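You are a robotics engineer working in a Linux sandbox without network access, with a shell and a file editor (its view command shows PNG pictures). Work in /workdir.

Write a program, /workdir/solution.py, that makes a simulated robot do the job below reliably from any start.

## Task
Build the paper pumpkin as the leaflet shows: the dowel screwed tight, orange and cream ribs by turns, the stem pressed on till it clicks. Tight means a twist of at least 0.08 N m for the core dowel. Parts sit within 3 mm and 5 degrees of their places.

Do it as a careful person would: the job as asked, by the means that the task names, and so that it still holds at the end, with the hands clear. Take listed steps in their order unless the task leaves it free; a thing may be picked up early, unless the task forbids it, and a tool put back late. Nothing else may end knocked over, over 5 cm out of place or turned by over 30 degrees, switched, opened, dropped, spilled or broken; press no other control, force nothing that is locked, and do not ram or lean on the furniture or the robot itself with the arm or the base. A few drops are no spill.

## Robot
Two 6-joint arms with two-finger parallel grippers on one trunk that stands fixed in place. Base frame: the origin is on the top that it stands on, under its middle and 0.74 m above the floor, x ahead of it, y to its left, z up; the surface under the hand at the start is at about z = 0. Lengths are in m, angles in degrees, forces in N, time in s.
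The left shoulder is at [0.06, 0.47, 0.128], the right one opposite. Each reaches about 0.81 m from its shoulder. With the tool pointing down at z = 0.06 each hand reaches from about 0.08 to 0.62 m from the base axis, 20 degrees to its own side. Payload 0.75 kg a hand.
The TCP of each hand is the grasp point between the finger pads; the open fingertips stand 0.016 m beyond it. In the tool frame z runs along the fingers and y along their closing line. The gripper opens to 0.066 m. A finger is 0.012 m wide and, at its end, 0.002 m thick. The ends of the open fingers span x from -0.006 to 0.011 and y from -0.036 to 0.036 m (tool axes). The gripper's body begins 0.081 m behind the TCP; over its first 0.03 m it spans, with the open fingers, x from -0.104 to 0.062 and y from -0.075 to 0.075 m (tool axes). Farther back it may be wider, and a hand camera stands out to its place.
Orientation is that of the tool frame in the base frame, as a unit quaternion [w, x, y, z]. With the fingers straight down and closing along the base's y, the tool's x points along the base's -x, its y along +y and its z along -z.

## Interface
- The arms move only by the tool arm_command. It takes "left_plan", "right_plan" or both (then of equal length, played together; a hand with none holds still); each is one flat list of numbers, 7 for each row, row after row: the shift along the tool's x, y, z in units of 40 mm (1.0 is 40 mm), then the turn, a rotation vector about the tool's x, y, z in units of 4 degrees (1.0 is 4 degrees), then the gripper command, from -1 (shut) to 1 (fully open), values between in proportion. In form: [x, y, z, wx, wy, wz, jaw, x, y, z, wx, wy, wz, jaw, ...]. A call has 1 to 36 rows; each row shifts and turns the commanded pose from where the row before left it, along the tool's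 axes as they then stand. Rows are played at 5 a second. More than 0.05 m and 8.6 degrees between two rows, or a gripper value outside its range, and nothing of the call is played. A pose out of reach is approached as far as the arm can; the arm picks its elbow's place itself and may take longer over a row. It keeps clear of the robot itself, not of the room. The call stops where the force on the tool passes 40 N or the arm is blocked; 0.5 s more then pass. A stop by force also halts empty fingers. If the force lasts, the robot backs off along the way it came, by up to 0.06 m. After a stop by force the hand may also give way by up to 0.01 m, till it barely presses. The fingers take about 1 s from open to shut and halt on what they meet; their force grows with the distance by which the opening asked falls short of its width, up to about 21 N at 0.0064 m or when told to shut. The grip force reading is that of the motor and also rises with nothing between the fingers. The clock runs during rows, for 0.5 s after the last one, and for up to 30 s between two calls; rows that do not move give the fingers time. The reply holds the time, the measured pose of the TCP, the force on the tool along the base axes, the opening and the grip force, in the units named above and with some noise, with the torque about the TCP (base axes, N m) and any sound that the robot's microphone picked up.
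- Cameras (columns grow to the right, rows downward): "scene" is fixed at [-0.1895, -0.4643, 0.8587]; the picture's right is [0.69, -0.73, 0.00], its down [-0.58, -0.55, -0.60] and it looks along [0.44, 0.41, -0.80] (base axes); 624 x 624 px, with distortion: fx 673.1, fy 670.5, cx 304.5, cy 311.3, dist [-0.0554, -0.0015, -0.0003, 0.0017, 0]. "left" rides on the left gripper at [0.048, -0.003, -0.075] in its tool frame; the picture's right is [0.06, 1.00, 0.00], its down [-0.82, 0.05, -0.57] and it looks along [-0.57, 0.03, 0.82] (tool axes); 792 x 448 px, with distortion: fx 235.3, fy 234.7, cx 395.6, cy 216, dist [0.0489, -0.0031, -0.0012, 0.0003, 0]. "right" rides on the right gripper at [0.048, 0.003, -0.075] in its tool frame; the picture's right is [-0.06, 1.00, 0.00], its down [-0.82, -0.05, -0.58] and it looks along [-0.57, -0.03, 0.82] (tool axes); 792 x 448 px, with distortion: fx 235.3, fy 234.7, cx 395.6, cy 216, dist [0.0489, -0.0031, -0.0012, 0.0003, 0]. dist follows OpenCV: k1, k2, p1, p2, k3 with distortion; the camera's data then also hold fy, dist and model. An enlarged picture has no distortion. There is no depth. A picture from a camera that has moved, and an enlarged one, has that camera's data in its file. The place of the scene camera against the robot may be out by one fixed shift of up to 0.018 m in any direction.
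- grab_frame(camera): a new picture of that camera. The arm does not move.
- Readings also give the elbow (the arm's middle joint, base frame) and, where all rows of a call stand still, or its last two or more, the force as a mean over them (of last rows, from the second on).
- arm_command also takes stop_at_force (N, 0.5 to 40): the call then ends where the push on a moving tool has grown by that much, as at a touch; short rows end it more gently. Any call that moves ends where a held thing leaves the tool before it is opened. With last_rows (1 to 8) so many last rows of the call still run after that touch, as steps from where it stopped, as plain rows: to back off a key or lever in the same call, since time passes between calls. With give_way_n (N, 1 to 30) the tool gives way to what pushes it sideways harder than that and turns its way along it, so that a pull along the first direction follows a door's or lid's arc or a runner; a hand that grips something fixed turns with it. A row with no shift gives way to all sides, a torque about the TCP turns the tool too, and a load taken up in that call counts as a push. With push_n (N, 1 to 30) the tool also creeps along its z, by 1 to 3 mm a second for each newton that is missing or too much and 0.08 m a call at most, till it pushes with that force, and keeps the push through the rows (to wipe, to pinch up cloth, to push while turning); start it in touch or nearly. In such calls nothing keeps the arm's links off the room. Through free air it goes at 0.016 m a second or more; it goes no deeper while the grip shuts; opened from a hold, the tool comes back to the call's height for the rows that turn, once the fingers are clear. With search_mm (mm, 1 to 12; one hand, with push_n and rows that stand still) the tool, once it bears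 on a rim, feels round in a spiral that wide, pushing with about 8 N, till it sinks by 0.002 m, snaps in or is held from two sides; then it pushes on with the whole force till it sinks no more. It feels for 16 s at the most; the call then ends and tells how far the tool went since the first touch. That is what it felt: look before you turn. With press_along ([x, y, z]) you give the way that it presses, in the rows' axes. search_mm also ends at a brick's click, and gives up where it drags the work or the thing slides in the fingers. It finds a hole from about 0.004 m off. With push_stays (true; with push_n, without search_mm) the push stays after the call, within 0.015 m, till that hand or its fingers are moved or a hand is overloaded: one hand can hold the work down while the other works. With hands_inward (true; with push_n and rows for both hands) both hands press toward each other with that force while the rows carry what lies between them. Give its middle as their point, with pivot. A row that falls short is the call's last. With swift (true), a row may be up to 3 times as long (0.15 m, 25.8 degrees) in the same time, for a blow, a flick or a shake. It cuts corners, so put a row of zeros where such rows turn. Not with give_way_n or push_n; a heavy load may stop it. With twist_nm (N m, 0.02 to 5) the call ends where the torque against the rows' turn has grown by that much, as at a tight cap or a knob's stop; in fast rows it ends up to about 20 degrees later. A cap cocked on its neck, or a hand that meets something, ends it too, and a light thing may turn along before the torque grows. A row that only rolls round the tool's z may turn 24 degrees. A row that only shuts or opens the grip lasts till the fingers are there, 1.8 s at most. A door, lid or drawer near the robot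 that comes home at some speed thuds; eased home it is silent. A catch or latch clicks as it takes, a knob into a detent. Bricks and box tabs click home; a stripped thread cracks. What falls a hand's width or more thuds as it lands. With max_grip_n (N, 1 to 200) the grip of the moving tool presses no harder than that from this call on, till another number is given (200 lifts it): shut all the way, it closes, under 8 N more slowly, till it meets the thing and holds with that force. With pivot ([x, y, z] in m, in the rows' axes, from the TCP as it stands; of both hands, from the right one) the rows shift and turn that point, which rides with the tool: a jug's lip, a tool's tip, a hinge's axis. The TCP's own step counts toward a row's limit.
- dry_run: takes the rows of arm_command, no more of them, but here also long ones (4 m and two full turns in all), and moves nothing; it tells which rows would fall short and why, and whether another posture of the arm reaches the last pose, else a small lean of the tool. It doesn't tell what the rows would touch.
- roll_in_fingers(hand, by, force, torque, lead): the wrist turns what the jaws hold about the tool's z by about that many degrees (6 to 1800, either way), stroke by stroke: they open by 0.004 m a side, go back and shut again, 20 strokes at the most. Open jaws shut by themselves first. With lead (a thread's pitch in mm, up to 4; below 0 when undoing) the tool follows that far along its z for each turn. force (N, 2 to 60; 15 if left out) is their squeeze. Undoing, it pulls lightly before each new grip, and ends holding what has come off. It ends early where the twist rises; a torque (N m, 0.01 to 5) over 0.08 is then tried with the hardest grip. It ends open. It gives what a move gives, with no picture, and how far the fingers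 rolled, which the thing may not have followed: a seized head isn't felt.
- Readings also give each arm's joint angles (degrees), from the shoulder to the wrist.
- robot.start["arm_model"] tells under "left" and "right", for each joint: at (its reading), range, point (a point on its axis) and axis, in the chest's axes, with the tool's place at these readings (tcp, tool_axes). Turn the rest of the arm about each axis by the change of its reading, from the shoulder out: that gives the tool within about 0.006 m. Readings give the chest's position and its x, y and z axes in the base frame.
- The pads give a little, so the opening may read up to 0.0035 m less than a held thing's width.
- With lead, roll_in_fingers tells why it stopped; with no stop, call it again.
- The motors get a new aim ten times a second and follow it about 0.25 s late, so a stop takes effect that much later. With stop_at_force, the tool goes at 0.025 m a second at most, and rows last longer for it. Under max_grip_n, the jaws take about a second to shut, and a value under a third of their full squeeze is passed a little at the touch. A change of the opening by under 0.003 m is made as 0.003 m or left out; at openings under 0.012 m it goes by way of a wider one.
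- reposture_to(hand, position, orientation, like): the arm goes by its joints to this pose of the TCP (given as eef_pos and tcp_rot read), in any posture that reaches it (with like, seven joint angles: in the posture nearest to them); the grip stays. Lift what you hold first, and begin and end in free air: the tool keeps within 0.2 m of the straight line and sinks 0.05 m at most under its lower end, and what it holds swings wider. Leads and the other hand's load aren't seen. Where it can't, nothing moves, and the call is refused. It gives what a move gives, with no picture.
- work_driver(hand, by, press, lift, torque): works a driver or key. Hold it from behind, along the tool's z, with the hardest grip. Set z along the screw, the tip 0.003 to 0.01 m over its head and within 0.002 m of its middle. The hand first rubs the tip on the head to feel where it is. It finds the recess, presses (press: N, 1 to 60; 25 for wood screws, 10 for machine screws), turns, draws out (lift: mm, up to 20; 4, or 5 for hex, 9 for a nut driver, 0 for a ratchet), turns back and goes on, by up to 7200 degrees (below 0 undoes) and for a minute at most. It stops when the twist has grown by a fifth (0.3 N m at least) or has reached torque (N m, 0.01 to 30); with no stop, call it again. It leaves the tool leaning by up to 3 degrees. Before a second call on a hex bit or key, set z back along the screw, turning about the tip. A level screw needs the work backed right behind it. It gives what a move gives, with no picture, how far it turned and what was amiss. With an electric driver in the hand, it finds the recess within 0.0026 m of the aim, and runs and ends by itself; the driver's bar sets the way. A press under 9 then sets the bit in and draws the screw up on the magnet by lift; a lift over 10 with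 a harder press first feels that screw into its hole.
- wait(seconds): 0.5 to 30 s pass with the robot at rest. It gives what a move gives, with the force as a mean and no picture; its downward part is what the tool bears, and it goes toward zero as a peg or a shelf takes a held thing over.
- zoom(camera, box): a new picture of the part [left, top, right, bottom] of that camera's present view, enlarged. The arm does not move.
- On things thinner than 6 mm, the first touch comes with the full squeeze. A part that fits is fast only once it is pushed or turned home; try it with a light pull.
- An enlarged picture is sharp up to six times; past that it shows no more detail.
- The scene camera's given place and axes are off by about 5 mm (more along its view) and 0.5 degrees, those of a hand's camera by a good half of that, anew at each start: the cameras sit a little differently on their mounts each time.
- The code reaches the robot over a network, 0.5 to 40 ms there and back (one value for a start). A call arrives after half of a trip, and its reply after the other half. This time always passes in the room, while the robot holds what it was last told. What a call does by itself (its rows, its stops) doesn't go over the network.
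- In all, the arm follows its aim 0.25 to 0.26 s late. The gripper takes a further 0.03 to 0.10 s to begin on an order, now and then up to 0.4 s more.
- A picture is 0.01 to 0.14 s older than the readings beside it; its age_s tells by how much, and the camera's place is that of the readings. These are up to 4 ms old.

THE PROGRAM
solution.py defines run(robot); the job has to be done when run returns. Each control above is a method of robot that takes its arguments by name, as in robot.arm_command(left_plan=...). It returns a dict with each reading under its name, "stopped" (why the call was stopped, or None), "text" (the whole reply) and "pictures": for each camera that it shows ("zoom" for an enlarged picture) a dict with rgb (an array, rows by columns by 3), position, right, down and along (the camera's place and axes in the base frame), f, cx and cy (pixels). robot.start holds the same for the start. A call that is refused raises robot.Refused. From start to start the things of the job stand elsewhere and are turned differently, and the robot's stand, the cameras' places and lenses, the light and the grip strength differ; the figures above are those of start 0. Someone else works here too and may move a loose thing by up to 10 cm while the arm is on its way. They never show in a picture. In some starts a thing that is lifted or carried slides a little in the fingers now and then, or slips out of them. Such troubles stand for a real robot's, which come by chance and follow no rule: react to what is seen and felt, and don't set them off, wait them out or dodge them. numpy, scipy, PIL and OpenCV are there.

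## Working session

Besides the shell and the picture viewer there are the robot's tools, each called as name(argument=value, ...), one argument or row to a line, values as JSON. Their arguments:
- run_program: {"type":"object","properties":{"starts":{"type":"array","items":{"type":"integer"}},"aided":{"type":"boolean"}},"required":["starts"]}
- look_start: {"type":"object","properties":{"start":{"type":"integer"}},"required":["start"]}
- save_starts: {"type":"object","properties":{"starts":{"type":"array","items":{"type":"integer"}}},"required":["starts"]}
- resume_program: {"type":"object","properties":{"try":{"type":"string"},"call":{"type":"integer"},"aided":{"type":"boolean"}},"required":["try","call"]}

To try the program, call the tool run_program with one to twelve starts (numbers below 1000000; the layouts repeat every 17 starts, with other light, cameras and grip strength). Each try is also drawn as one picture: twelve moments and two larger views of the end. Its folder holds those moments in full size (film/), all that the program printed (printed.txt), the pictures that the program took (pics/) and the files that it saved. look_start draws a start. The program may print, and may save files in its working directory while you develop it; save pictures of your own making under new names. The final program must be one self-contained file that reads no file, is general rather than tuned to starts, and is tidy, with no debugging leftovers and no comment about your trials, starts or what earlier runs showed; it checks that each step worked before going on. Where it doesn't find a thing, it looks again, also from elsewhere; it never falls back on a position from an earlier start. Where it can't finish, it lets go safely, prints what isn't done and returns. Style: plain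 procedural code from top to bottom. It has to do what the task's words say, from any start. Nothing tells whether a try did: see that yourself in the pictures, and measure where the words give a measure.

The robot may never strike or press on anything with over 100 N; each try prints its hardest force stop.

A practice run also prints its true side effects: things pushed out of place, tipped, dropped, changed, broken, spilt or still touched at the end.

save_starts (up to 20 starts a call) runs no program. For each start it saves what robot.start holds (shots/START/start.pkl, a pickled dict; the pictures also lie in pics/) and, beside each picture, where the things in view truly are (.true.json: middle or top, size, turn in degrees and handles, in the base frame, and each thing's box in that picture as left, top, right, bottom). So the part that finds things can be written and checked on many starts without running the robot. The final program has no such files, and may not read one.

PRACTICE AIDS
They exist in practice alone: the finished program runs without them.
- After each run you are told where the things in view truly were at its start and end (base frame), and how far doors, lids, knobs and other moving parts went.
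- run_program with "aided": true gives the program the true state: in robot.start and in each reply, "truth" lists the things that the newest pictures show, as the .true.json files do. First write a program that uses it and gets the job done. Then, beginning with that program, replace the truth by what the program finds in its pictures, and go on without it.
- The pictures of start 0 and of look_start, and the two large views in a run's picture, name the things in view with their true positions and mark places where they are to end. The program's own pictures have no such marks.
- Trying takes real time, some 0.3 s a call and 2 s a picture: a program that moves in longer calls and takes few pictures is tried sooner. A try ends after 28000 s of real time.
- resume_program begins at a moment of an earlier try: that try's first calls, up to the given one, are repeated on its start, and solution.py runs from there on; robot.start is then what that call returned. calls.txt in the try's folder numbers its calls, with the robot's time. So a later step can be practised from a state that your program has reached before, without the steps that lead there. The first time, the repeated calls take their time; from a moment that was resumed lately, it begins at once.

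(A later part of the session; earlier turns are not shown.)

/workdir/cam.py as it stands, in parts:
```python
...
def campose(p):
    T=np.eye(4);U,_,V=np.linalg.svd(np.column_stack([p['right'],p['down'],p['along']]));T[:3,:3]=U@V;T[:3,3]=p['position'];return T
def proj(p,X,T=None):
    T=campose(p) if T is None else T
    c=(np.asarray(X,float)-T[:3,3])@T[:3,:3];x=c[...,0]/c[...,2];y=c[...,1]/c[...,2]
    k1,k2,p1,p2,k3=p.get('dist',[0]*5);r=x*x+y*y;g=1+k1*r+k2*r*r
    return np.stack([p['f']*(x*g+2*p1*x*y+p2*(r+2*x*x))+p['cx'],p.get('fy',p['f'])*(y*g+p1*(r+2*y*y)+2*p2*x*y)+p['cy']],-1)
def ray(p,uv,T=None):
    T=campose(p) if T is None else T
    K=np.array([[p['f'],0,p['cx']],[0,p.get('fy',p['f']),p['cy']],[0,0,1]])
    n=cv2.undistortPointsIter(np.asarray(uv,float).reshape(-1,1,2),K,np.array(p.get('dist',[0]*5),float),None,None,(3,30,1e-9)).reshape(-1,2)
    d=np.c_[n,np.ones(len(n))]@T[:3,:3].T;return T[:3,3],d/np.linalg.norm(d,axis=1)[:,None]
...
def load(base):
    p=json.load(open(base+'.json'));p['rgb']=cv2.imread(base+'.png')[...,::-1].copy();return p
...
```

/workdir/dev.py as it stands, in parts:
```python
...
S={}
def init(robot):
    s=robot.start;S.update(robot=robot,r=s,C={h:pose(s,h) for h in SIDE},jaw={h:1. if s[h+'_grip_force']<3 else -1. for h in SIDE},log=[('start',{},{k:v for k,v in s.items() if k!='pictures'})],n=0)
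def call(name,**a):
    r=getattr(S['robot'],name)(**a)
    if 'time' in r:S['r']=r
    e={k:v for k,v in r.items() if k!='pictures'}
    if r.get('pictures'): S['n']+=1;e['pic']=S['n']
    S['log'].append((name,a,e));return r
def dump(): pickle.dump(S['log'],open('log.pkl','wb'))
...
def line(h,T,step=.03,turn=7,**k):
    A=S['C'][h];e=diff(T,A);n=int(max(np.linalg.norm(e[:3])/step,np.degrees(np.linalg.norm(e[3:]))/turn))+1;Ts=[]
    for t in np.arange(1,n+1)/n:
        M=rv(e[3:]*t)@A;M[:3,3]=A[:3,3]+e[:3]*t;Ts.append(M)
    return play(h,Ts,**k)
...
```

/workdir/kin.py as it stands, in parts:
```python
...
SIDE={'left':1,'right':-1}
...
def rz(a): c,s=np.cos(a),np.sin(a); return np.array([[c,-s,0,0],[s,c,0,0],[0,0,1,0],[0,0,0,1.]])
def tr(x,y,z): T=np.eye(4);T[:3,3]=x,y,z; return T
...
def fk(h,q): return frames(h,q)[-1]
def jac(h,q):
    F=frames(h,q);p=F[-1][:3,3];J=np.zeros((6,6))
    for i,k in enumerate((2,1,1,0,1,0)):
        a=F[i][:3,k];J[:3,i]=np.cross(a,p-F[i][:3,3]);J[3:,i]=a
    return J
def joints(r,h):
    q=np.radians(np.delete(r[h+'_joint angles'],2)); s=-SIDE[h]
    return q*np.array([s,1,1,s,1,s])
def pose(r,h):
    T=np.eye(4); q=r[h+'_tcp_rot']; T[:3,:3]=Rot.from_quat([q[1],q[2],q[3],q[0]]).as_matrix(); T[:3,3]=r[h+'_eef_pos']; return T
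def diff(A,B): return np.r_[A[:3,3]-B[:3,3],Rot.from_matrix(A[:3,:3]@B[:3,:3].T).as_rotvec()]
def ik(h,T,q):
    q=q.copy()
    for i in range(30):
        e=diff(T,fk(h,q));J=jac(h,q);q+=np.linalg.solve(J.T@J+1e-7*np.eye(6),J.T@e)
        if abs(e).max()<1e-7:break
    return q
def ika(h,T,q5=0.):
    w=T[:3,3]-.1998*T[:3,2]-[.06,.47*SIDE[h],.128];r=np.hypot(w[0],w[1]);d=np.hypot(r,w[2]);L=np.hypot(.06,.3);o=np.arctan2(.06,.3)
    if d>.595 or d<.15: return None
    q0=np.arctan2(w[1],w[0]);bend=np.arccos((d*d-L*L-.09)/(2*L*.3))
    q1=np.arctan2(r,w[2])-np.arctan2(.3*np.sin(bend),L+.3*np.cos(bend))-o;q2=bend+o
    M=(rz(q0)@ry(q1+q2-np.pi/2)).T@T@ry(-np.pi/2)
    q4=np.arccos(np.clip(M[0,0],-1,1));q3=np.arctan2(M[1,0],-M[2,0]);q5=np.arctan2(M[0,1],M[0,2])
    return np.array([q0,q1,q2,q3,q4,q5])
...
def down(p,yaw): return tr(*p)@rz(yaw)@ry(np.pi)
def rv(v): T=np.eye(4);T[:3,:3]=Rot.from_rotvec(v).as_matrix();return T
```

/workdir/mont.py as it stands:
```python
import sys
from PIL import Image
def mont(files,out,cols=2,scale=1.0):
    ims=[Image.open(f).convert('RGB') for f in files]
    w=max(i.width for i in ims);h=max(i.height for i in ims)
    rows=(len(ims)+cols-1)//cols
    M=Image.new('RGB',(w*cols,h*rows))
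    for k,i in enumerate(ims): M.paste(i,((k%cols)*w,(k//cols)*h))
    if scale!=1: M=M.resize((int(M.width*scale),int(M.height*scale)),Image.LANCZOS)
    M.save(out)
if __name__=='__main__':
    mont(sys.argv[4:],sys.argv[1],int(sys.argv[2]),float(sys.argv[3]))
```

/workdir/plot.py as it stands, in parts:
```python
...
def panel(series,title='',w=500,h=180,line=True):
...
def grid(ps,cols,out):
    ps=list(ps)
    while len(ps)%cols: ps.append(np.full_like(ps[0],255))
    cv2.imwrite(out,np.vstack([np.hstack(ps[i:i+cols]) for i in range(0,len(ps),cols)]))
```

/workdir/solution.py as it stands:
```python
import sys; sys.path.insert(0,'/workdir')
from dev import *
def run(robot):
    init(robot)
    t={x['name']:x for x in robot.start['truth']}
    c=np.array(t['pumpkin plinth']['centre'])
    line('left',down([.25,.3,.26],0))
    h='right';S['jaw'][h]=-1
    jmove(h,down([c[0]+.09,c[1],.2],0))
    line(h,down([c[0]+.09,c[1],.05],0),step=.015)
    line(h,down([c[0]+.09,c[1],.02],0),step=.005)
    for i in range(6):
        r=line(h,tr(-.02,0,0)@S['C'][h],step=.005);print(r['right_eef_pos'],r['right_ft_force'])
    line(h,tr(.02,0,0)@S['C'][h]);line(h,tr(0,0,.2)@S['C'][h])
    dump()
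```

```bash
cd /workdir; cat an10.py; ls runs/007_start3; cat runs/007_start3/solution.py 2>/dev/null | head -40
```

```text
from kin import *
from plot import *
import pickle
exec(open('an6.py').read().split("def X6")[1].split('G={')[0].join(['def X6','']))
ps=[]
for run in('runs/005_start2','runs/005_start3'):
  log=pickle.load(open(run+'/log.pkl','rb'))
  for h in SIDE:
    C=pose(log[0][2],h);D=[];pq=joints(log[0][2],h)
    for n,a,r in log[1:]:
        if h+'_plan' not in a:continue
        for row in np.reshape(a[h+'_plan'],(-1,7)):C=C@tr(*row[:3]*.04)@rv(np.radians(row[3:6]*4))
        q=ik(h,pose(r,h),joints(r,h));qc=ik(h,C,q);D.append([np.degrees(qc-q),np.degrees(q-pq),grav(h,q),np.degrees(q-pq)/(len(a[h+'_plan'])/7-1)*5]);pq=q
    D=np.array(D)
    for i in range(6):
        k=2 if i in(1,2,3,4) else 3
        ps.append(panel([(D[m,k,i],D[m,0,i]) for m in(D[:,1,i]>1,D[:,1,i]<-1)],f'{h} lag{i} vs '+('grav' if k==2 else 'vel'),300,190,line=False))
grid(ps,6,'v/a.png')
calls.txt
film
film.png
pics
printed.txt
solution.py
st.pkl
import sys;sys.path.insert(0,'/workdir')
from dev import *
def run(robot):
    init(robot)
    T0={'left':down([.23,.0,.14],0),'right':down([.3,-.3,.2],0)};q0={h:ika(h,T0[h]) for h in SIDE};out=[]
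    for h in SIDE: line(h,T0[h],.01)
    def go(us):
        a={}
        for h in SIDE:
            rows=[]
            for u in us:
                T=fk(h,q0[h]+np.radians(u));D=np.linalg.inv(S['C'][h])@T;rows+=[*D[:3,3]/.04,*np.degrees(Rot.from_matrix(D[:3,:3]).as_rotvec())/4,1];S['C'][h]=T
            a[h+'_plan']=[float(x) for x in rows]
        r=call('arm_command',**a);out.append((us[-1],{h:np.degrees(ik(h,pose(r,h),q0[h])-q0[h]) for h in SIDE},r))
    d=np.array([.6,1,-1,.6,.7,.6]);x=0
    for st,n in((.3,6),(.05,10),(0,4),(-.15,22),(0,4),(.15,20),(-.6,5),(.6,4)):
        for i in range(n): x+=st;go([d*x])
    for i in range(3): go([d*x]*25)
    for k in range(6):
        x+=.3*(1 if k<3 else -1);go([d*(x+a) for a in(1.6,1.6,-1.4,-1.4,1.2,1.2,-1.1,-1.1,1,1,-.9,-.9,.7,.7,-.5,-.5,0,0)])
    for s in(1,-1,1,-1):
        go([d*(x+s*3*t) for t in np.linspace(.1,1,10)]);x+=3*s;go([d*x]);go([d*x])
    pickle.dump(out,open('st.pkl','wb'))
```

```bash
cd /workdir; cat > an11.py <<'E'
from kin import *
from plot import *
import pickle
o=pickle.load(open('runs/007_start3/st.pkl','rb'))[:78]
U=np.array([x[0] for x in o]);ps=[]
for i in range(6):
    ps.append(panel([U[:,i]]+[np.array([x[1][h][i] for x in o]) for h in SIDE],f'q{i} cmd,left,right',640,300))
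grid(ps,2,'v/a.png')
E
rm -f v/a.png; python3 an11.py
```

```text
(no output)
```

View /workdir/v/a.png

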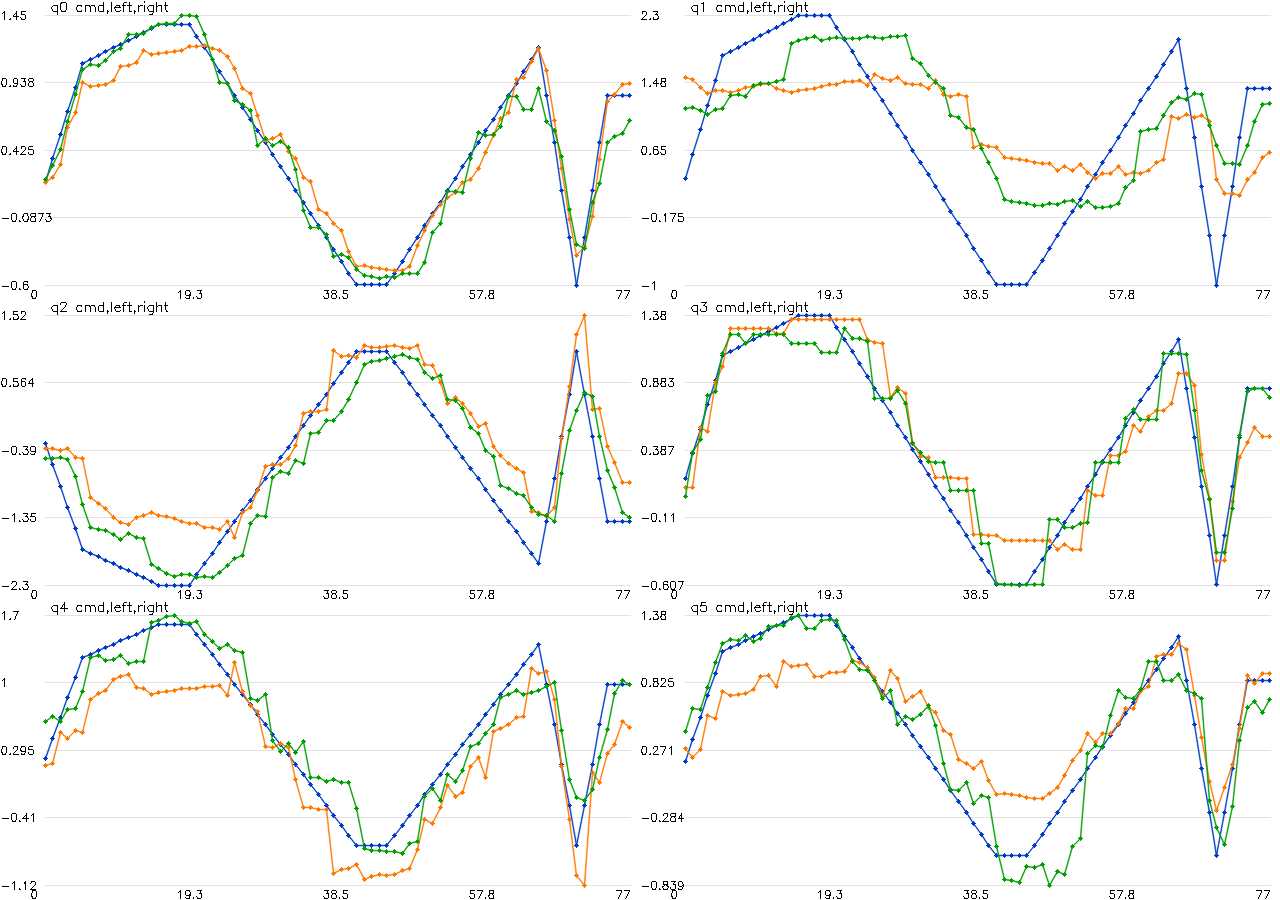

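```bash
cd /workdir; cat > an11.py <<'E'
from kin import *
from plot import *
import pickle
o=pickle.load(open('runs/007_start3/st.pkl','rb'))[:78]
T0={'left':down([.23,.0,.14],0),'right':down([.3,-.3,.2],0)};q0={h:ika(h,T0[h]) for h in SIDE}
ps=[]
for i in range(6):
  for h in SIDE:
    # torque from wrench vs lag
    lag=np.array([x[0][i]-x[1][h][i] for x in o])
    tau=np.array([-(jac(h,joints(x[2],h)).T@np.r_[x[2][h+'_ft_force'],x[2][h+'_ft_torque']])[i] for x in o])
    k=np.polyfit(tau,lag,1);print(h,i,k)
    qq=np.array([np.degrees(joints(x[2],h)-q0[h])[i] for x in o])
    ps.append(panel([lag,np.polyval(k,tau),np.array([x[0][i] for x in o])-qq],f'{h} q{i} lag, from torque, from joint reading',640,200))
grid(ps,2,'v/a.png')
print(o[20][2]['text'])
E
rm -f v/a.png; python3 an11.py
```

```text
left 0 [ 0.26 -0.  ]
right 0 [0.22 0.04]
left 1 [-0.35 -0.32]
right 1 [-1.07 -0.53]
left 2 [ 0.12 -0.42]
right 2 [ 0.16 -0.05]
left 3 [ 0.85 -0.06]
right 3 [ 0.56 -0.02]
left 4 [-0.05  0.35]
right 4 [-0.12  0.  ]
left 5 [ 4.65 -0.08]
right 5 [1.52 0.  ]
time: 20.3
left_eef_pos: [0.2452, 0.0031, 0.1348]
left_tcp_rot: [0.008, -0.002, 1.0, 0.012]
left_ft_force: [-2.3, 4.7, -1.2]
left_ft_torque: [0.01, 0.04, 0.03]
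left_gripper_width: 0.066
left_grip_force: 0.0
left_joint angles: [68.9, 31.2, 0.0, 62.5, -1.3, 87.3, 69.1]
left_elbow: [0.134, 0.2769, 0.354]
right_eef_pos: [0.298, -0.2875, 0.2009]
right_tcp_rot: [-0.016, 0.0, 1.0, 0.0]
right_ft_force: [-5.6, -4.2, -1.9]
right_ft_torque: [0.1, -0.12, -0.02]
right_gripper_width: 0.066
right_grip_force: 0.0
right_joint angles: [36.7, -9.9, 0.0, 106.3, 1.2, 85.2, 36.5]
right_elbow: [0.0659, -0.4659, 0.434]
left joints allow a turn about the tool's z of: [240.0, -100.0]
right joints allow a turn about the tool's z of: [130.0, -210.0]
chest position: [-0.0001, -0.0002, 0.1279]
chest axes: [[1.0, 0.0, 0.0], [0.0, 1.0, 0.0], [0.0, 0.0, 1.0]]
```

View /workdir/v/a.png

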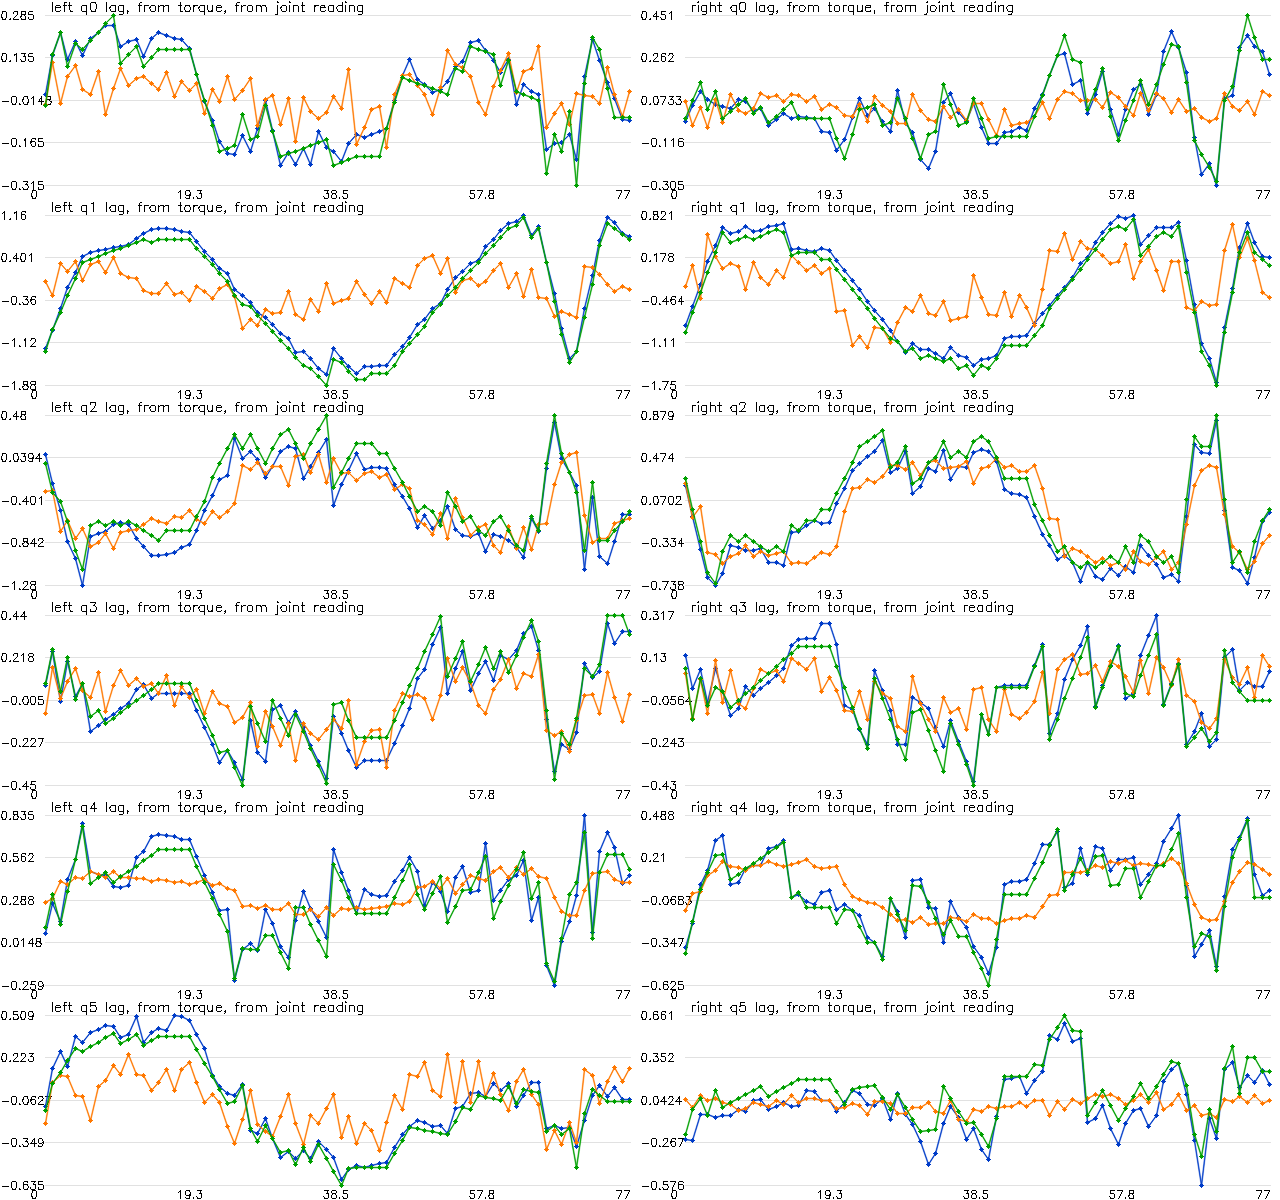

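```bash
cd /workdir; cat > solution.py <<'E'
import sys,os;sys.path.insert(0,'/workdir')
from dev import *
def run(robot):
    init(robot);kick=os.getcwd().endswith('3')
    T0={'left':down([.23,.0,.14],0),'right':down([.5,-.3,.2],0)};q0={h:ika(h,T0[h]) for h in SIDE};out=[]
    for h in SIDE: line(h,T0[h],.01)
    def go(us):
        a={}
        for h in SIDE:
            rows=[]
            for u in us:
                T=fk(h,q0[h]+np.radians(u));D=np.linalg.inv(S['C'][h])@T;rows+=[*D[:3,3]/.04,*np.degrees(Rot.from_matrix(D[:3,:3]).as_rotvec())/4,1];S['C'][h]=T
            a[h+'_plan']=[float(x) for x in rows]
        r=call('arm_command',**a);out.append((us[-1].copy(),{h:np.degrees(ik(h,pose(r,h),q0[h])-q0[h]) for h in SIDE},r))
    u=np.zeros(6);K=np.array([0,0,0,0,0,3.])
    for j,s in((0,.025),(4,.06),(2,.08)):
      for st,n in((6,3),(1,12),(-1,22)):
        for i in range(n): u[j]+=st*s;go([u+K,u] if kick else [u,u])
    pickle.dump(out,open('st.pkl','wb'))
E
cat > an11.py <<'E'
from kin import *
from plot import *
import pickle,glob
T0={'left':down([.23,.0,.14],0),'right':down([.5,-.3,.2],0)};q0={h:ika(h,T0[h]) for h in SIDE}
ps=[]
O=[pickle.load(open(f,'rb')) for f in sorted(glob.glob('runs/010*/st.pkl'))]
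for i in range(6):
  for h in SIDE:
    A=rz(-q0[h][0]);f=lambda T:diff(A@T,A@T0[h])[i]*(1e3 if i<3 else 57.3)
    ps.append(panel([[f(fk(h,q0[h]+np.radians(x[0]))) for x in O[0]]]+[[f(pose(x[2],h)) for x in o] for o in O],f'{h} {"rad tan z wr wt wz".split()[i]} cmd,plain,kick',640,220))
grid(ps,2,'v/a.png')
E
```

```text
(no output)
```

run_program(
  starts=[2,3],
  aided=true,
)

```text
start 2: the program ran to its end; ended at 111 s after 113 calls; force stops 0; side effects: none; picture: runs/010_start2/film.png
truly, at the start (base frame, m): pumpkin plinth middle [0.3, -0.072, 0.016], turned -87.0 degrees; orange pumpkin rib middle [0.237, 0.158, 0.062], turned -90.0 degrees; cream pumpkin rib middle [0.237, -0.248, 0.062], turned -90.0 degrees; orange pumpkin rib middle [0.28, 0.158, 0.062], turned -90.0 degrees; cream pumpkin rib middle [0.28, -0.248, 0.062], turned -90.0 degrees; orange pumpkin rib middle [0.323, 0.158, 0.062], turned -90.0 degrees; cream pumpkin rib middle [0.323, -0.248, 0.062], turned -90.0 degrees; orange pumpkin rib middle [0.366, 0.158, 0.062], turned -90.0 degrees; cream pumpkin rib middle [0.366, -0.248, 0.062], turned -90.0 degrees; orange pumpkin rib middle [0.409, 0.158, 0.062], turned -90.0 degrees; cream pumpkin rib middle [0.409, -0.248, 0.062], turned -90.0 degrees; pumpkin crown middle [0.421, 0.056, 0.004], turned 72.0 degrees; pumpkin leaf middle [0.239, -0.374, 0.022], turned 23.0 degrees; pumpkin leaf middle [0.323, -0.353, 0.022], turned -90.0 degrees; core dowel middle [0.368, 0.27, 0.07], turned 90.0 degrees; pumpkin stem middle [0.413, -0.429, 0.017], turned 143.0 degrees
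truly, at the end (base frame, m): pumpkin plinth middle [0.3, -0.072, 0.016], turned -87.0 degrees; orange pumpkin rib middle [0.237, 0.158, 0.062], turned -90.0 degrees; cream pumpkin rib middle [0.237, -0.248, 0.062], turned -90.0 degrees; orange pumpkin rib middle [0.28, 0.158, 0.062], turned -90.0 degrees; cream pumpkin rib middle [0.28, -0.248, 0.062], turned -90.0 degrees; orange pumpkin rib middle [0.323, 0.158, 0.062], turned -90.0 degrees; cream pumpkin rib middle [0.323, -0.248, 0.062], turned -90.0 degrees; orange pumpkin rib middle [0.366, 0.158, 0.062], turned -90.0 degrees; cream pumpkin rib middle [0.366, -0.248, 0.062], turned -90.0 degrees; orange pumpkin rib middle [0.409, 0.158, 0.062], turned -90.0 degrees; cream pumpkin rib middle [0.409, -0.248, 0.062], turned -90.0 degrees; pumpkin crown middle [0.421, 0.056, 0.004], turned 72.0 degrees; pumpkin leaf middle [0.239, -0.374, 0.022], turned 23.0 degrees; pumpkin leaf middle [0.323, -0.353, 0.022], turned -90.0 degrees; core dowel middle [0.368, 0.27, 0.07], turned 90.0 degrees; pumpkin stem middle [0.413, -0.429, 0.017], turned 143.0 degrees

start 3: the program ran to its end; ended at 111 s after 113 calls; force stops 0; side effects: none; picture: runs/010_start3/film.png
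truly, at the start (base frame, m): pumpkin plinth middle [0.28, -0.028, 0.016], turned -66.0 degrees; orange pumpkin rib middle [0.237, 0.158, 0.062], turned -90.0 degrees; cream pumpkin rib middle [0.237, -0.248, 0.062], turned -90.0 degrees; orange pumpkin rib middle [0.28, 0.158, 0.062], turned -90.0 degrees; cream pumpkin rib middle [0.28, -0.248, 0.062], turned -90.0 degrees; orange pumpkin rib middle [0.323, 0.158, 0.062], turned -90.0 degrees; cream pumpkin rib middle [0.323, -0.248, 0.062], turned -90.0 degrees; orange pumpkin rib middle [0.366, 0.158, 0.062], turned -90.0 degrees; cream pumpkin rib middle [0.366, -0.248, 0.062], turned -90.0 degrees; orange pumpkin rib middle [0.409, 0.158, 0.062], turned -90.0 degrees; cream pumpkin rib middle [0.409, -0.248, 0.062], turned -90.0 degrees; pumpkin crown middle [0.402, 0.326, 0.018], turned 22.0 degrees; pumpkin leaf middle [0.205, -0.38, 0.014], turned -53.0 degrees; pumpkin leaf middle [0.323, -0.353, 0.022], turned -90.0 degrees; core dowel middle [0.368, 0.27, 0.07], turned 90.0 degrees; pumpkin stem middle [0.396, -0.428, 0.017], turned 126.0 degrees
truly, at the end (base frame, m): pumpkin plinth middle [0.28, -0.028, 0.016], turned -66.0 degrees; orange pumpkin rib middle [0.237, 0.158, 0.062], turned -90.0 degrees; cream pumpkin rib middle [0.237, -0.248, 0.062], turned -90.0 degrees; orange pumpkin rib middle [0.28, 0.158, 0.062], turned -90.0 degrees; cream pumpkin rib middle [0.28, -0.248, 0.062], turned -90.0 degrees; orange pumpkin rib middle [0.323, 0.158, 0.062], turned -90.0 degrees; cream pumpkin rib middle [0.323, -0.248, 0.062], turned -90.0 degrees; orange pumpkin rib middle [0.366, 0.158, 0.062], turned -90.0 degrees; cream pumpkin rib middle [0.366, -0.248, 0.062], turned -90.0 degrees;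 orange pumpkin rib middle [0.409, 0.158, 0.062], turned -90.0 degrees; cream pumpkin rib middle [0.409, -0.248, 0.062], turned -90.0 degrees; pumpkin crown middle [0.402, 0.326, 0.018], turned 22.0 degrees; pumpkin leaf middle [0.205, -0.38, 0.014], turned -53.0 degrees; pumpkin leaf middle [0.323, -0.353, 0.022], turned -90.0 degrees; core dowel middle [0.368, 0.27, 0.07], turned 90.0 degrees; pumpkin stem middle [0.396, -0.428, 0.017], turned 126.0 degrees
```

```bash
cd /workdir; rm -f v/a.png; python3 an11.py
```

```text
(no output)
```

View /workdir/v/a.png

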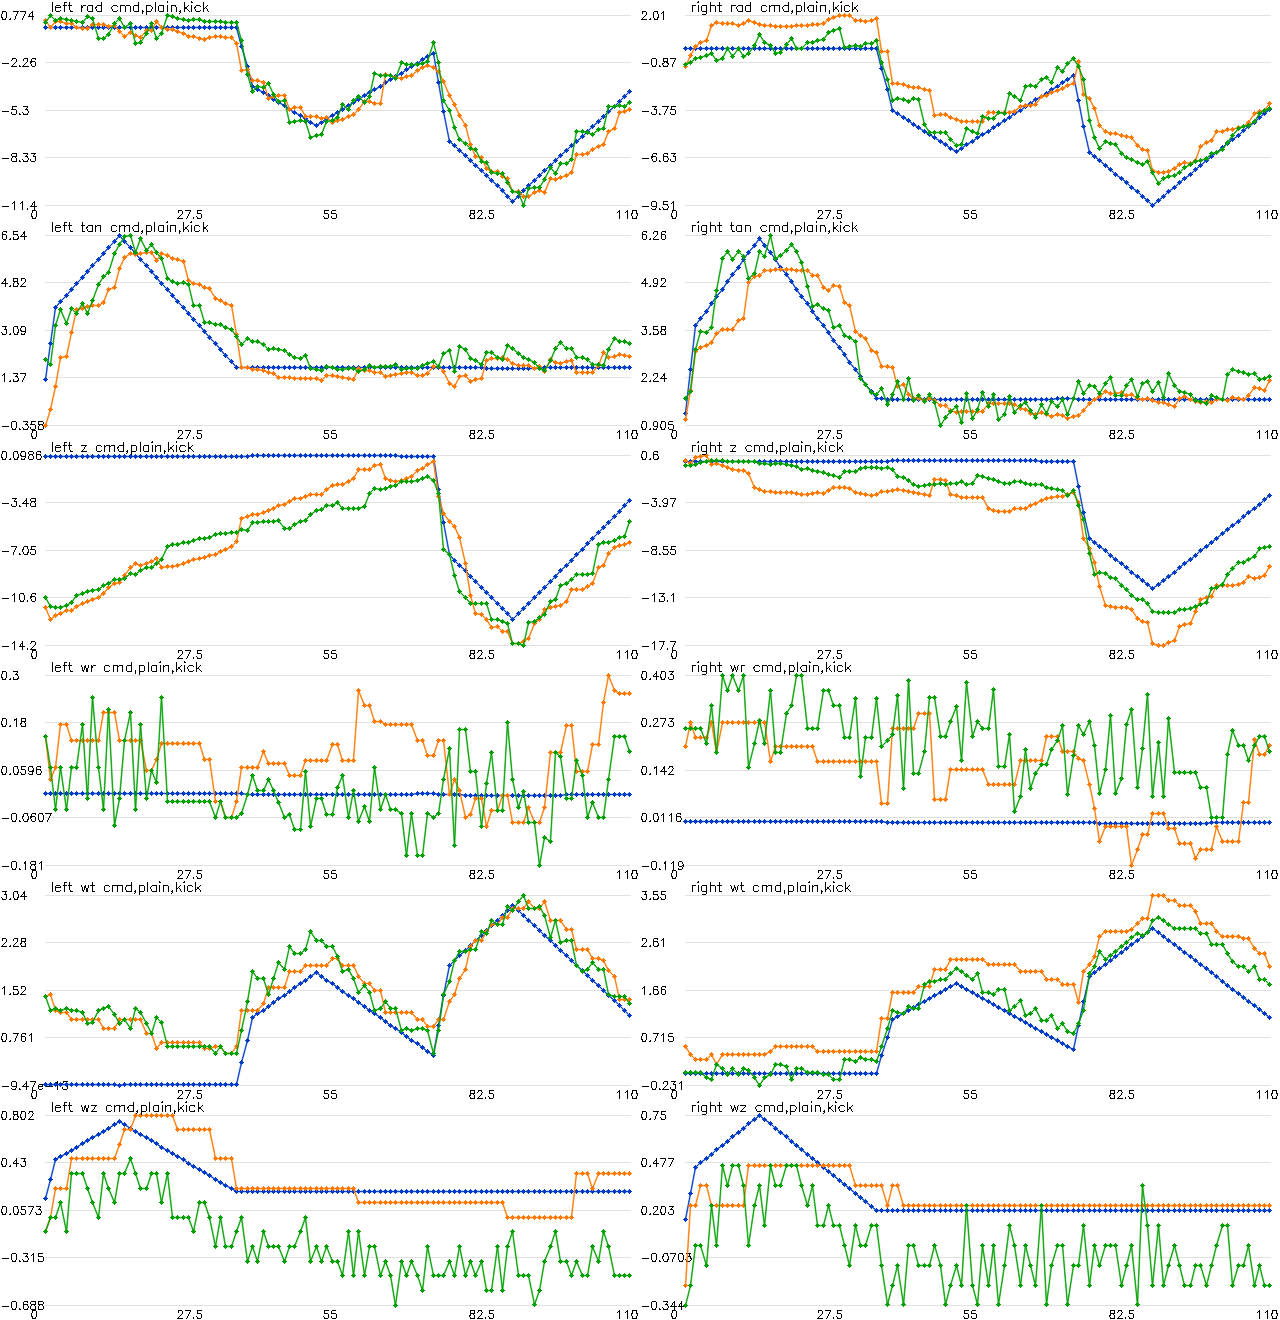

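```bash
cd /workdir; ls runs/006_start0/pics | grep png | tr '\n' ' '; P=runs/006_start0/pics; rm -f v/a.png; python3 mont.py v/a.png 2 1 $P/004_left.png $P/009_left.png $P/013_left.png $P/024_left.png $P/033_zoom.png $P/034_zoom.png; cat $P/033_zoom.json; cat $P/004_left.json
```

```text
000_left.png 000_right.png 000_scene.png 002_zoom.png 004_left.png 007_left.png 009_left.png 011_left.png 013_left.png 016_left.png 024_left.png 026_left.png 027_zoom.png 029_left.png 033_zoom.png 034_zoom.png 035_left.png 044_zoom.png 049_zoom.png 062_left.png 065_left.png 067_left.png 071_zoom.png 073_zoom.png {"position": [-0.1895, -0.4643, 0.8587], "right": [0.687, -0.7266, 0.0], "down": [-0.5803, -0.5487, -0.6018], "along": [0.4373, 0.4135, -0.7986], "f": 2772.7, "cx": 476.0, "cy": 662.2, "age_s": 0.057}{"position": [0.2037, 0.4181, 0.3351], "right": [-0.0613, 0.9981, -0.014], "down": [0.8174, 0.0583, 0.5732], "along": [0.5729, 0.0237, -0.8193], "f": 235.3, "cx": 395.6, "cy": 216.0, "fy": 234.7, "dist": [0.0489, -0.0031, -0.0012, 0.0003, 0], "model": "radial", "age_s": 0.034}
```

View /workdir/v/a.png

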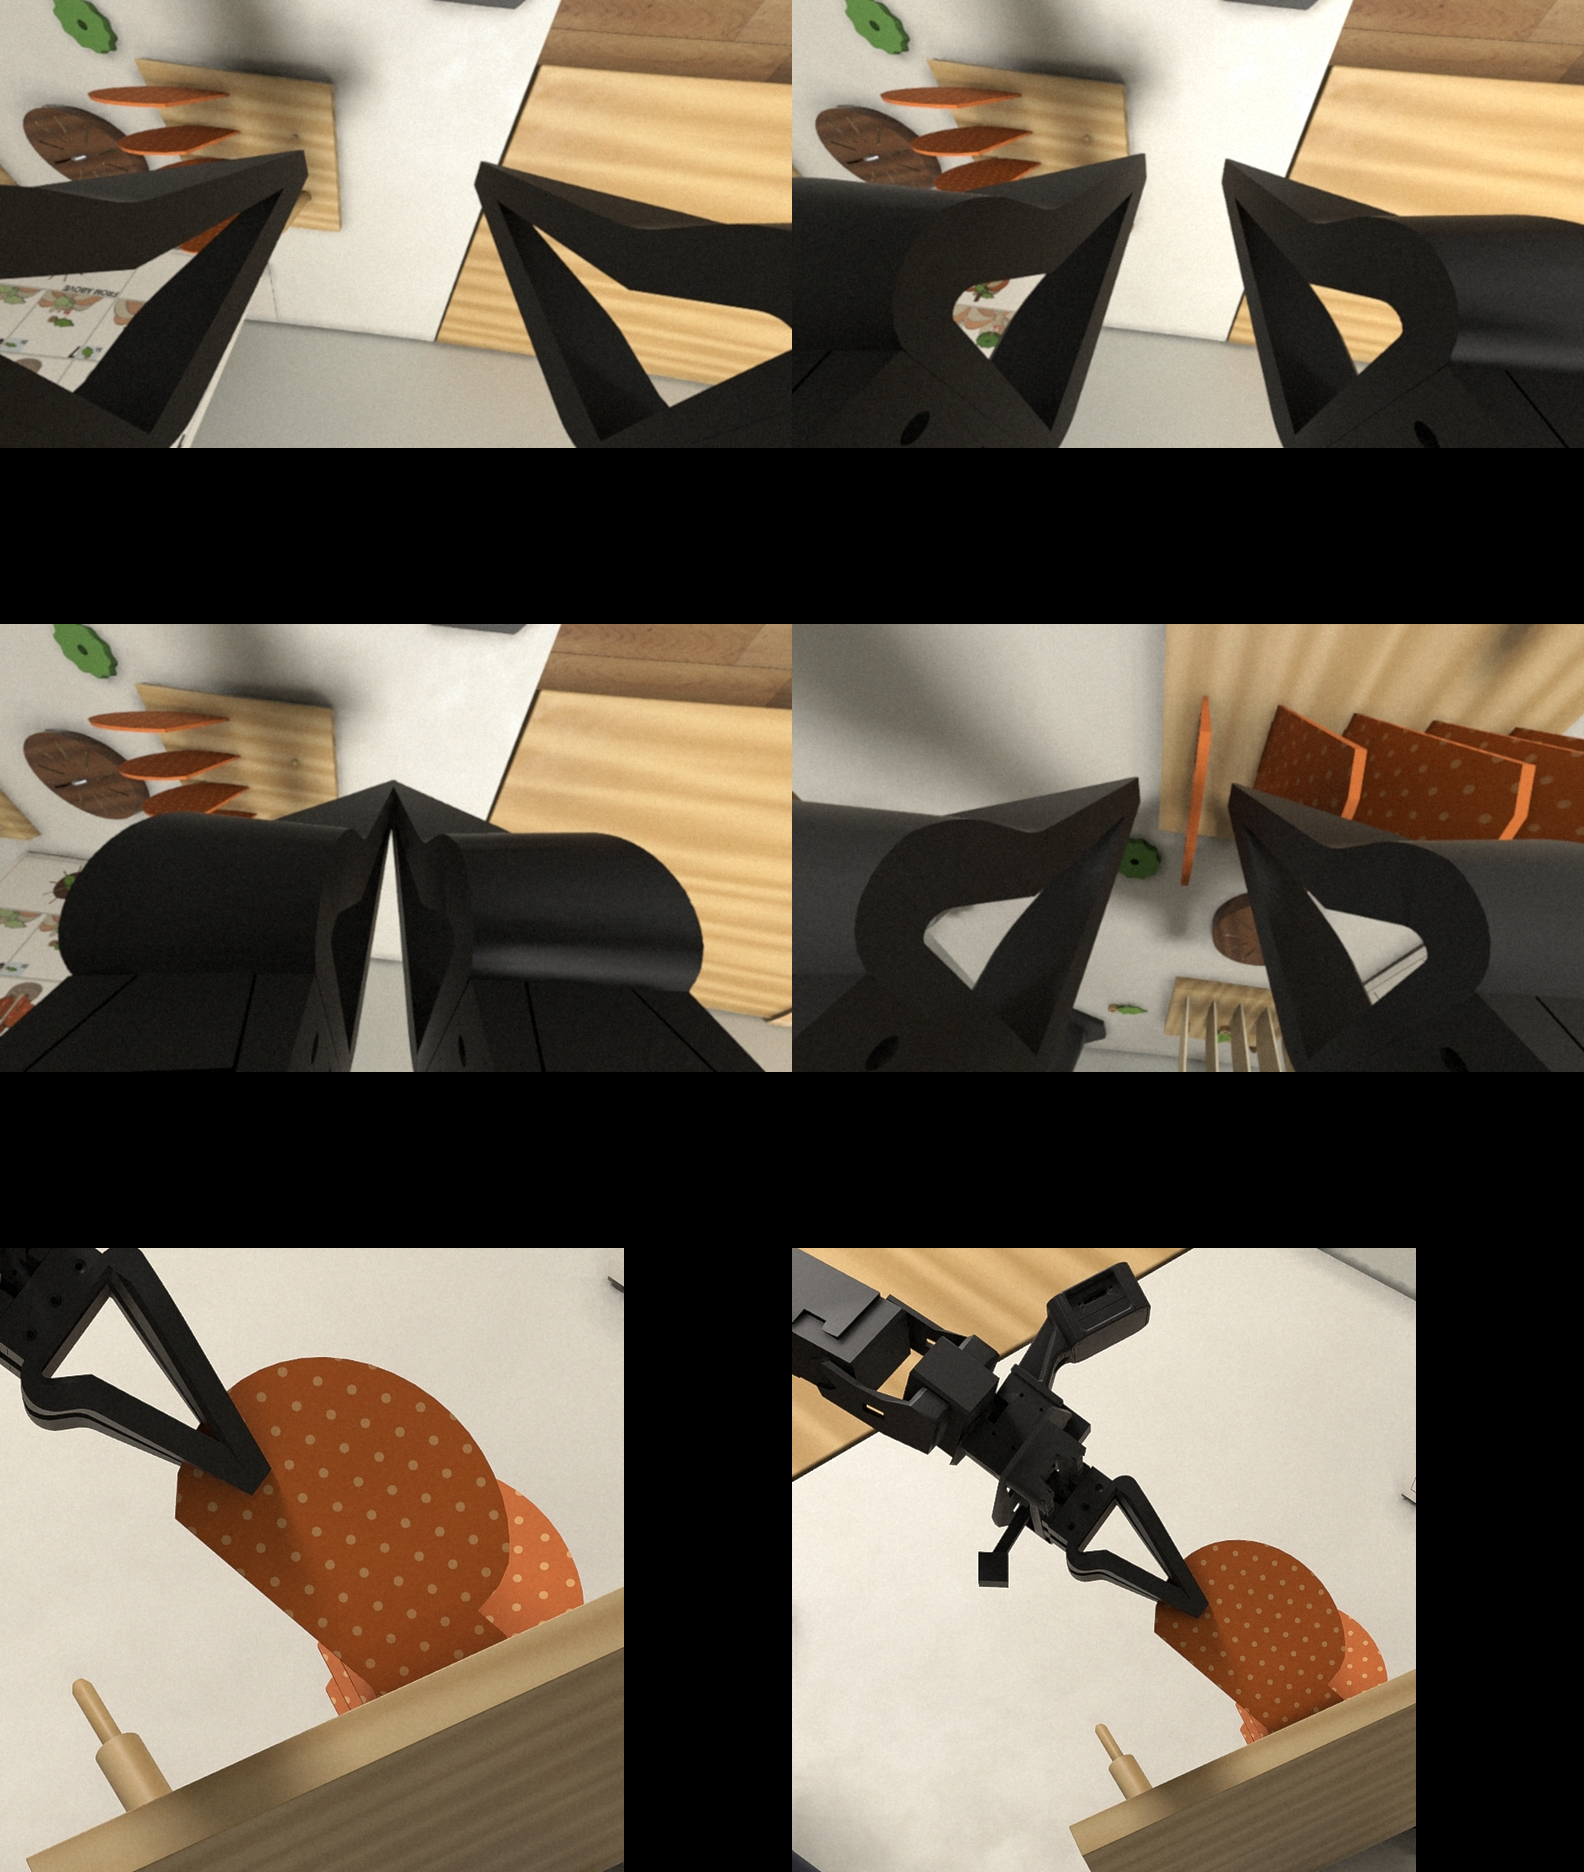

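```bash
cd /workdir; cat > an12.py <<'E'
from kin import *
from cam import *
import pickle,glob
from scipy.optimize import least_squares
p=json.load(open('runs/006_start0/pics/004_left.json'))
s=pickle.load(open('shots/0/start.pkl','rb'));M=np.linalg.inv(pose(s,'left'))@campose(s['pictures']['left']);print(M*1000)
D={'A':{66:(303,151,482,161),30:(353,154,435,159),0:(393,157,393,157)},'B':{66:(308,175,475,185),30:(353,177,431,182)},'C':{66:(282,188,497,201),30:(341,192,443,199)},'D':{66:(150,434,600,441),30:(259,431,504,436)},'E':{66:(143,268,630,290),30:(254,274,517,284)},'F':{66:(125,203,645,230),30:(247,211,528,224),0:(361,216,419,220)},'G':{30:(108,343,657,361),0:(317,347,467,352)}}
def res(x):
    C=tr(*x[:3]*1e-3)@M@rv(x[3:6]*1e-3);r=[x[:3]/5,x[3:6]/5,[(x[8]-16)*3]]
    for i,k in enumerate(D):
        P=x[6+3*i:9+3*i]
        for w,u in D[k].items(): r+=[proj(p,np.array([[P[0],-w/2-P[1],P[2]],[P[0],w/2+P[1],P[2]]])*1e-3,C).ravel()-u]
    return np.concatenate(r)
f=least_squares(res,np.zeros(6+21));print(f.x[:6],f.fun.std());print(f.x[6:].reshape(-1,3))
C=tr(*f.x[:3]*1e-3)@M@rv(f.x[3:6]*1e-3)
def ony(u,y): o,d=ray(p,u,C);return (o+d*((y*1e-3-o[1])/d[:,1])[:,None])*1e3
print('bulge',ony([(528,224),(570,217),(620,235),(655,275),(666,320),(657,361)],15+3.5));print('edge',ony([(431,182),(460,320),(485,420),(493,446)],np.array([15,16.7,17.6,17.7])))
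o,d=ray(p,[(690,367),(702,320),(680,260),(640,220),(600,210),(510,208)],C)
for dd in d: print([np.round((o+dd*(y*1e-3-o[1])/dd[1])*1e3) for y in (12,20,26,32)])
log=pickle.load(open('runs/005_start2/log.pkl','rb'));fs=sorted(glob.glob('runs/005_start2/pics/*[te].json'));fs=[f for f in fs if 'true' not in f and '000' not in f.split('/')[-1]]
for h in SIDE:
    F=[f for f in fs if h in f];last=log[0][2];R=[]
    for n,a,r in log:
        if 'time' in r and 'left_eef_pos' in r:last=r
        if n=='grab_frame' and a['camera']==h:R.append(last)
    Cs=[campose(json.load(open(f))) for f in F];print(len(R),len(F))
    M=np.linalg.inv(pose(R[0],h))@Cs[0]
    for nb in (0,1):
      def res(x): 
        return np.concatenate([(diff(pose(r,h),C@np.linalg.inv(tr(*x[:3])@M@rv(x[3:6])))-nb*x[6:])*[1e3,1e3,1e3,200,200,200] for r,C in zip(R,Cs)]+[x[6:]*10])
      f=least_squares(res,np.zeros(12));print(h,f.x*1e3,f.fun[:-6].reshape(-1,6).std(0)*[1,1,1,5,5,5])
E
python3 an12.py
```

```text
[[  59.85 -817.03 -573.48   47.4 ]
 [ 998.21   48.66   34.85   -3.64]
 [  -0.57 -574.53  818.48  -75.48]
 [   0.      0.      0.   1000.  ]]
[ 0.    2.97  6.82  0.54 -7.12  0.77] 2.001121050782684
[[ 15.05   0.12  15.97]
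 [  4.21   0.94  18.6 ]
 [  9.13   1.52  -2.37]
 [-11.59   7.55 -54.64]
 [ 14.99   7.6  -41.18]
 [ 26.64   5.05 -39.5 ]
 [ 27.72   6.   -59.04]]
bulge [[ 28.63  18.5  -42.29]
 [ 33.66  18.5  -47.71]
 [ 35.51  18.5  -52.92]
 [ 34.82  18.5  -56.54]
 [ 32.87  18.5  -58.77]
 [ 30.09  18.5  -60.13]]
edge [[  6.35  15.    14.19]
 [ -2.55  16.7  -37.69]
 [ -4.81  17.6  -54.39]
 [ -4.38  17.7  -57.6 ]]
[array([ 37.,  12., -64.]), array([ 30.,  20., -61.]), array([ 26.,  26., -58.]), array([ 21.,  32., -56.])]
[array([ 39.,  12., -63.]), array([ 34.,  20., -59.]), array([ 29.,  26., -56.]), array([ 25.,  32., -53.])]
[array([ 40.,  12., -61.]), array([ 36.,  20., -56.]), array([ 32.,  26., -52.]), array([ 29.,  32., -49.])]
[array([ 41.,  12., -59.]), array([ 37.,  20., -52.]), array([ 33.,  26., -47.]), array([ 30.,  32., -43.])]
[array([ 40.,  12., -56.]), array([ 35.,  20., -49.]), array([ 32.,  26., -43.]), array([ 28.,  32., -37.])]
[array([ 34.,  12., -48.]), array([ 26.,  20., -34.]), array([ 20.,  26., -24.]), array([ 14.,  32., -14.])]
48 48
left [ 1.09  0.53  0.08 -3.9  -0.49 -1.08  0.    0.    0.    0.    0.    0.  ] [0.24 0.25 0.18 0.93 1.07 0.75]
left [ 0.81  0.27 -0.01 -3.03  0.01 -1.23 -0.17 -0.78  0.07  2.19  0.71  0.53] [0.14 0.15 0.16 0.72 0.87 0.76]
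48 48
right [-0.34  0.02  0.04  0.48 -0.73 -0.13  0.    0.    0.    0.    0.    0.  ] [0.16 0.17 0.17 0.82 0.81 0.88]
right [-0.34  0.04  0.52  0.27 -0.24 -0.49 -0.43  0.08 -0.51  1.94  0.56  0.72] [0.14 0.13 0.17 0.77 0.78 0.87]
```

```bash
cd /workdir
python3 - <<'E'
import pickle,cv2,numpy as np
ims=[]
for i in range(17):
    s=pickle.load(open(f'shots/{i}/start.pkl','rb'))
    for h in('right','left'):
        im=cv2.resize(s['pictures'][h]['rgb'][:260,:,::-1],None,fx=.5,fy=.5,interpolation=cv2.INTER_AREA);cv2.putText(im,str(i),(2,125),0,.5,(0,255,255));ims.append(im)
ims+=[ims[0]*0]*2
cv2.imwrite('v/a.png',np.vstack([np.hstack(ims[i:i+4]) for i in range(0,36,4)]))
E
```

```text
(no output)
```

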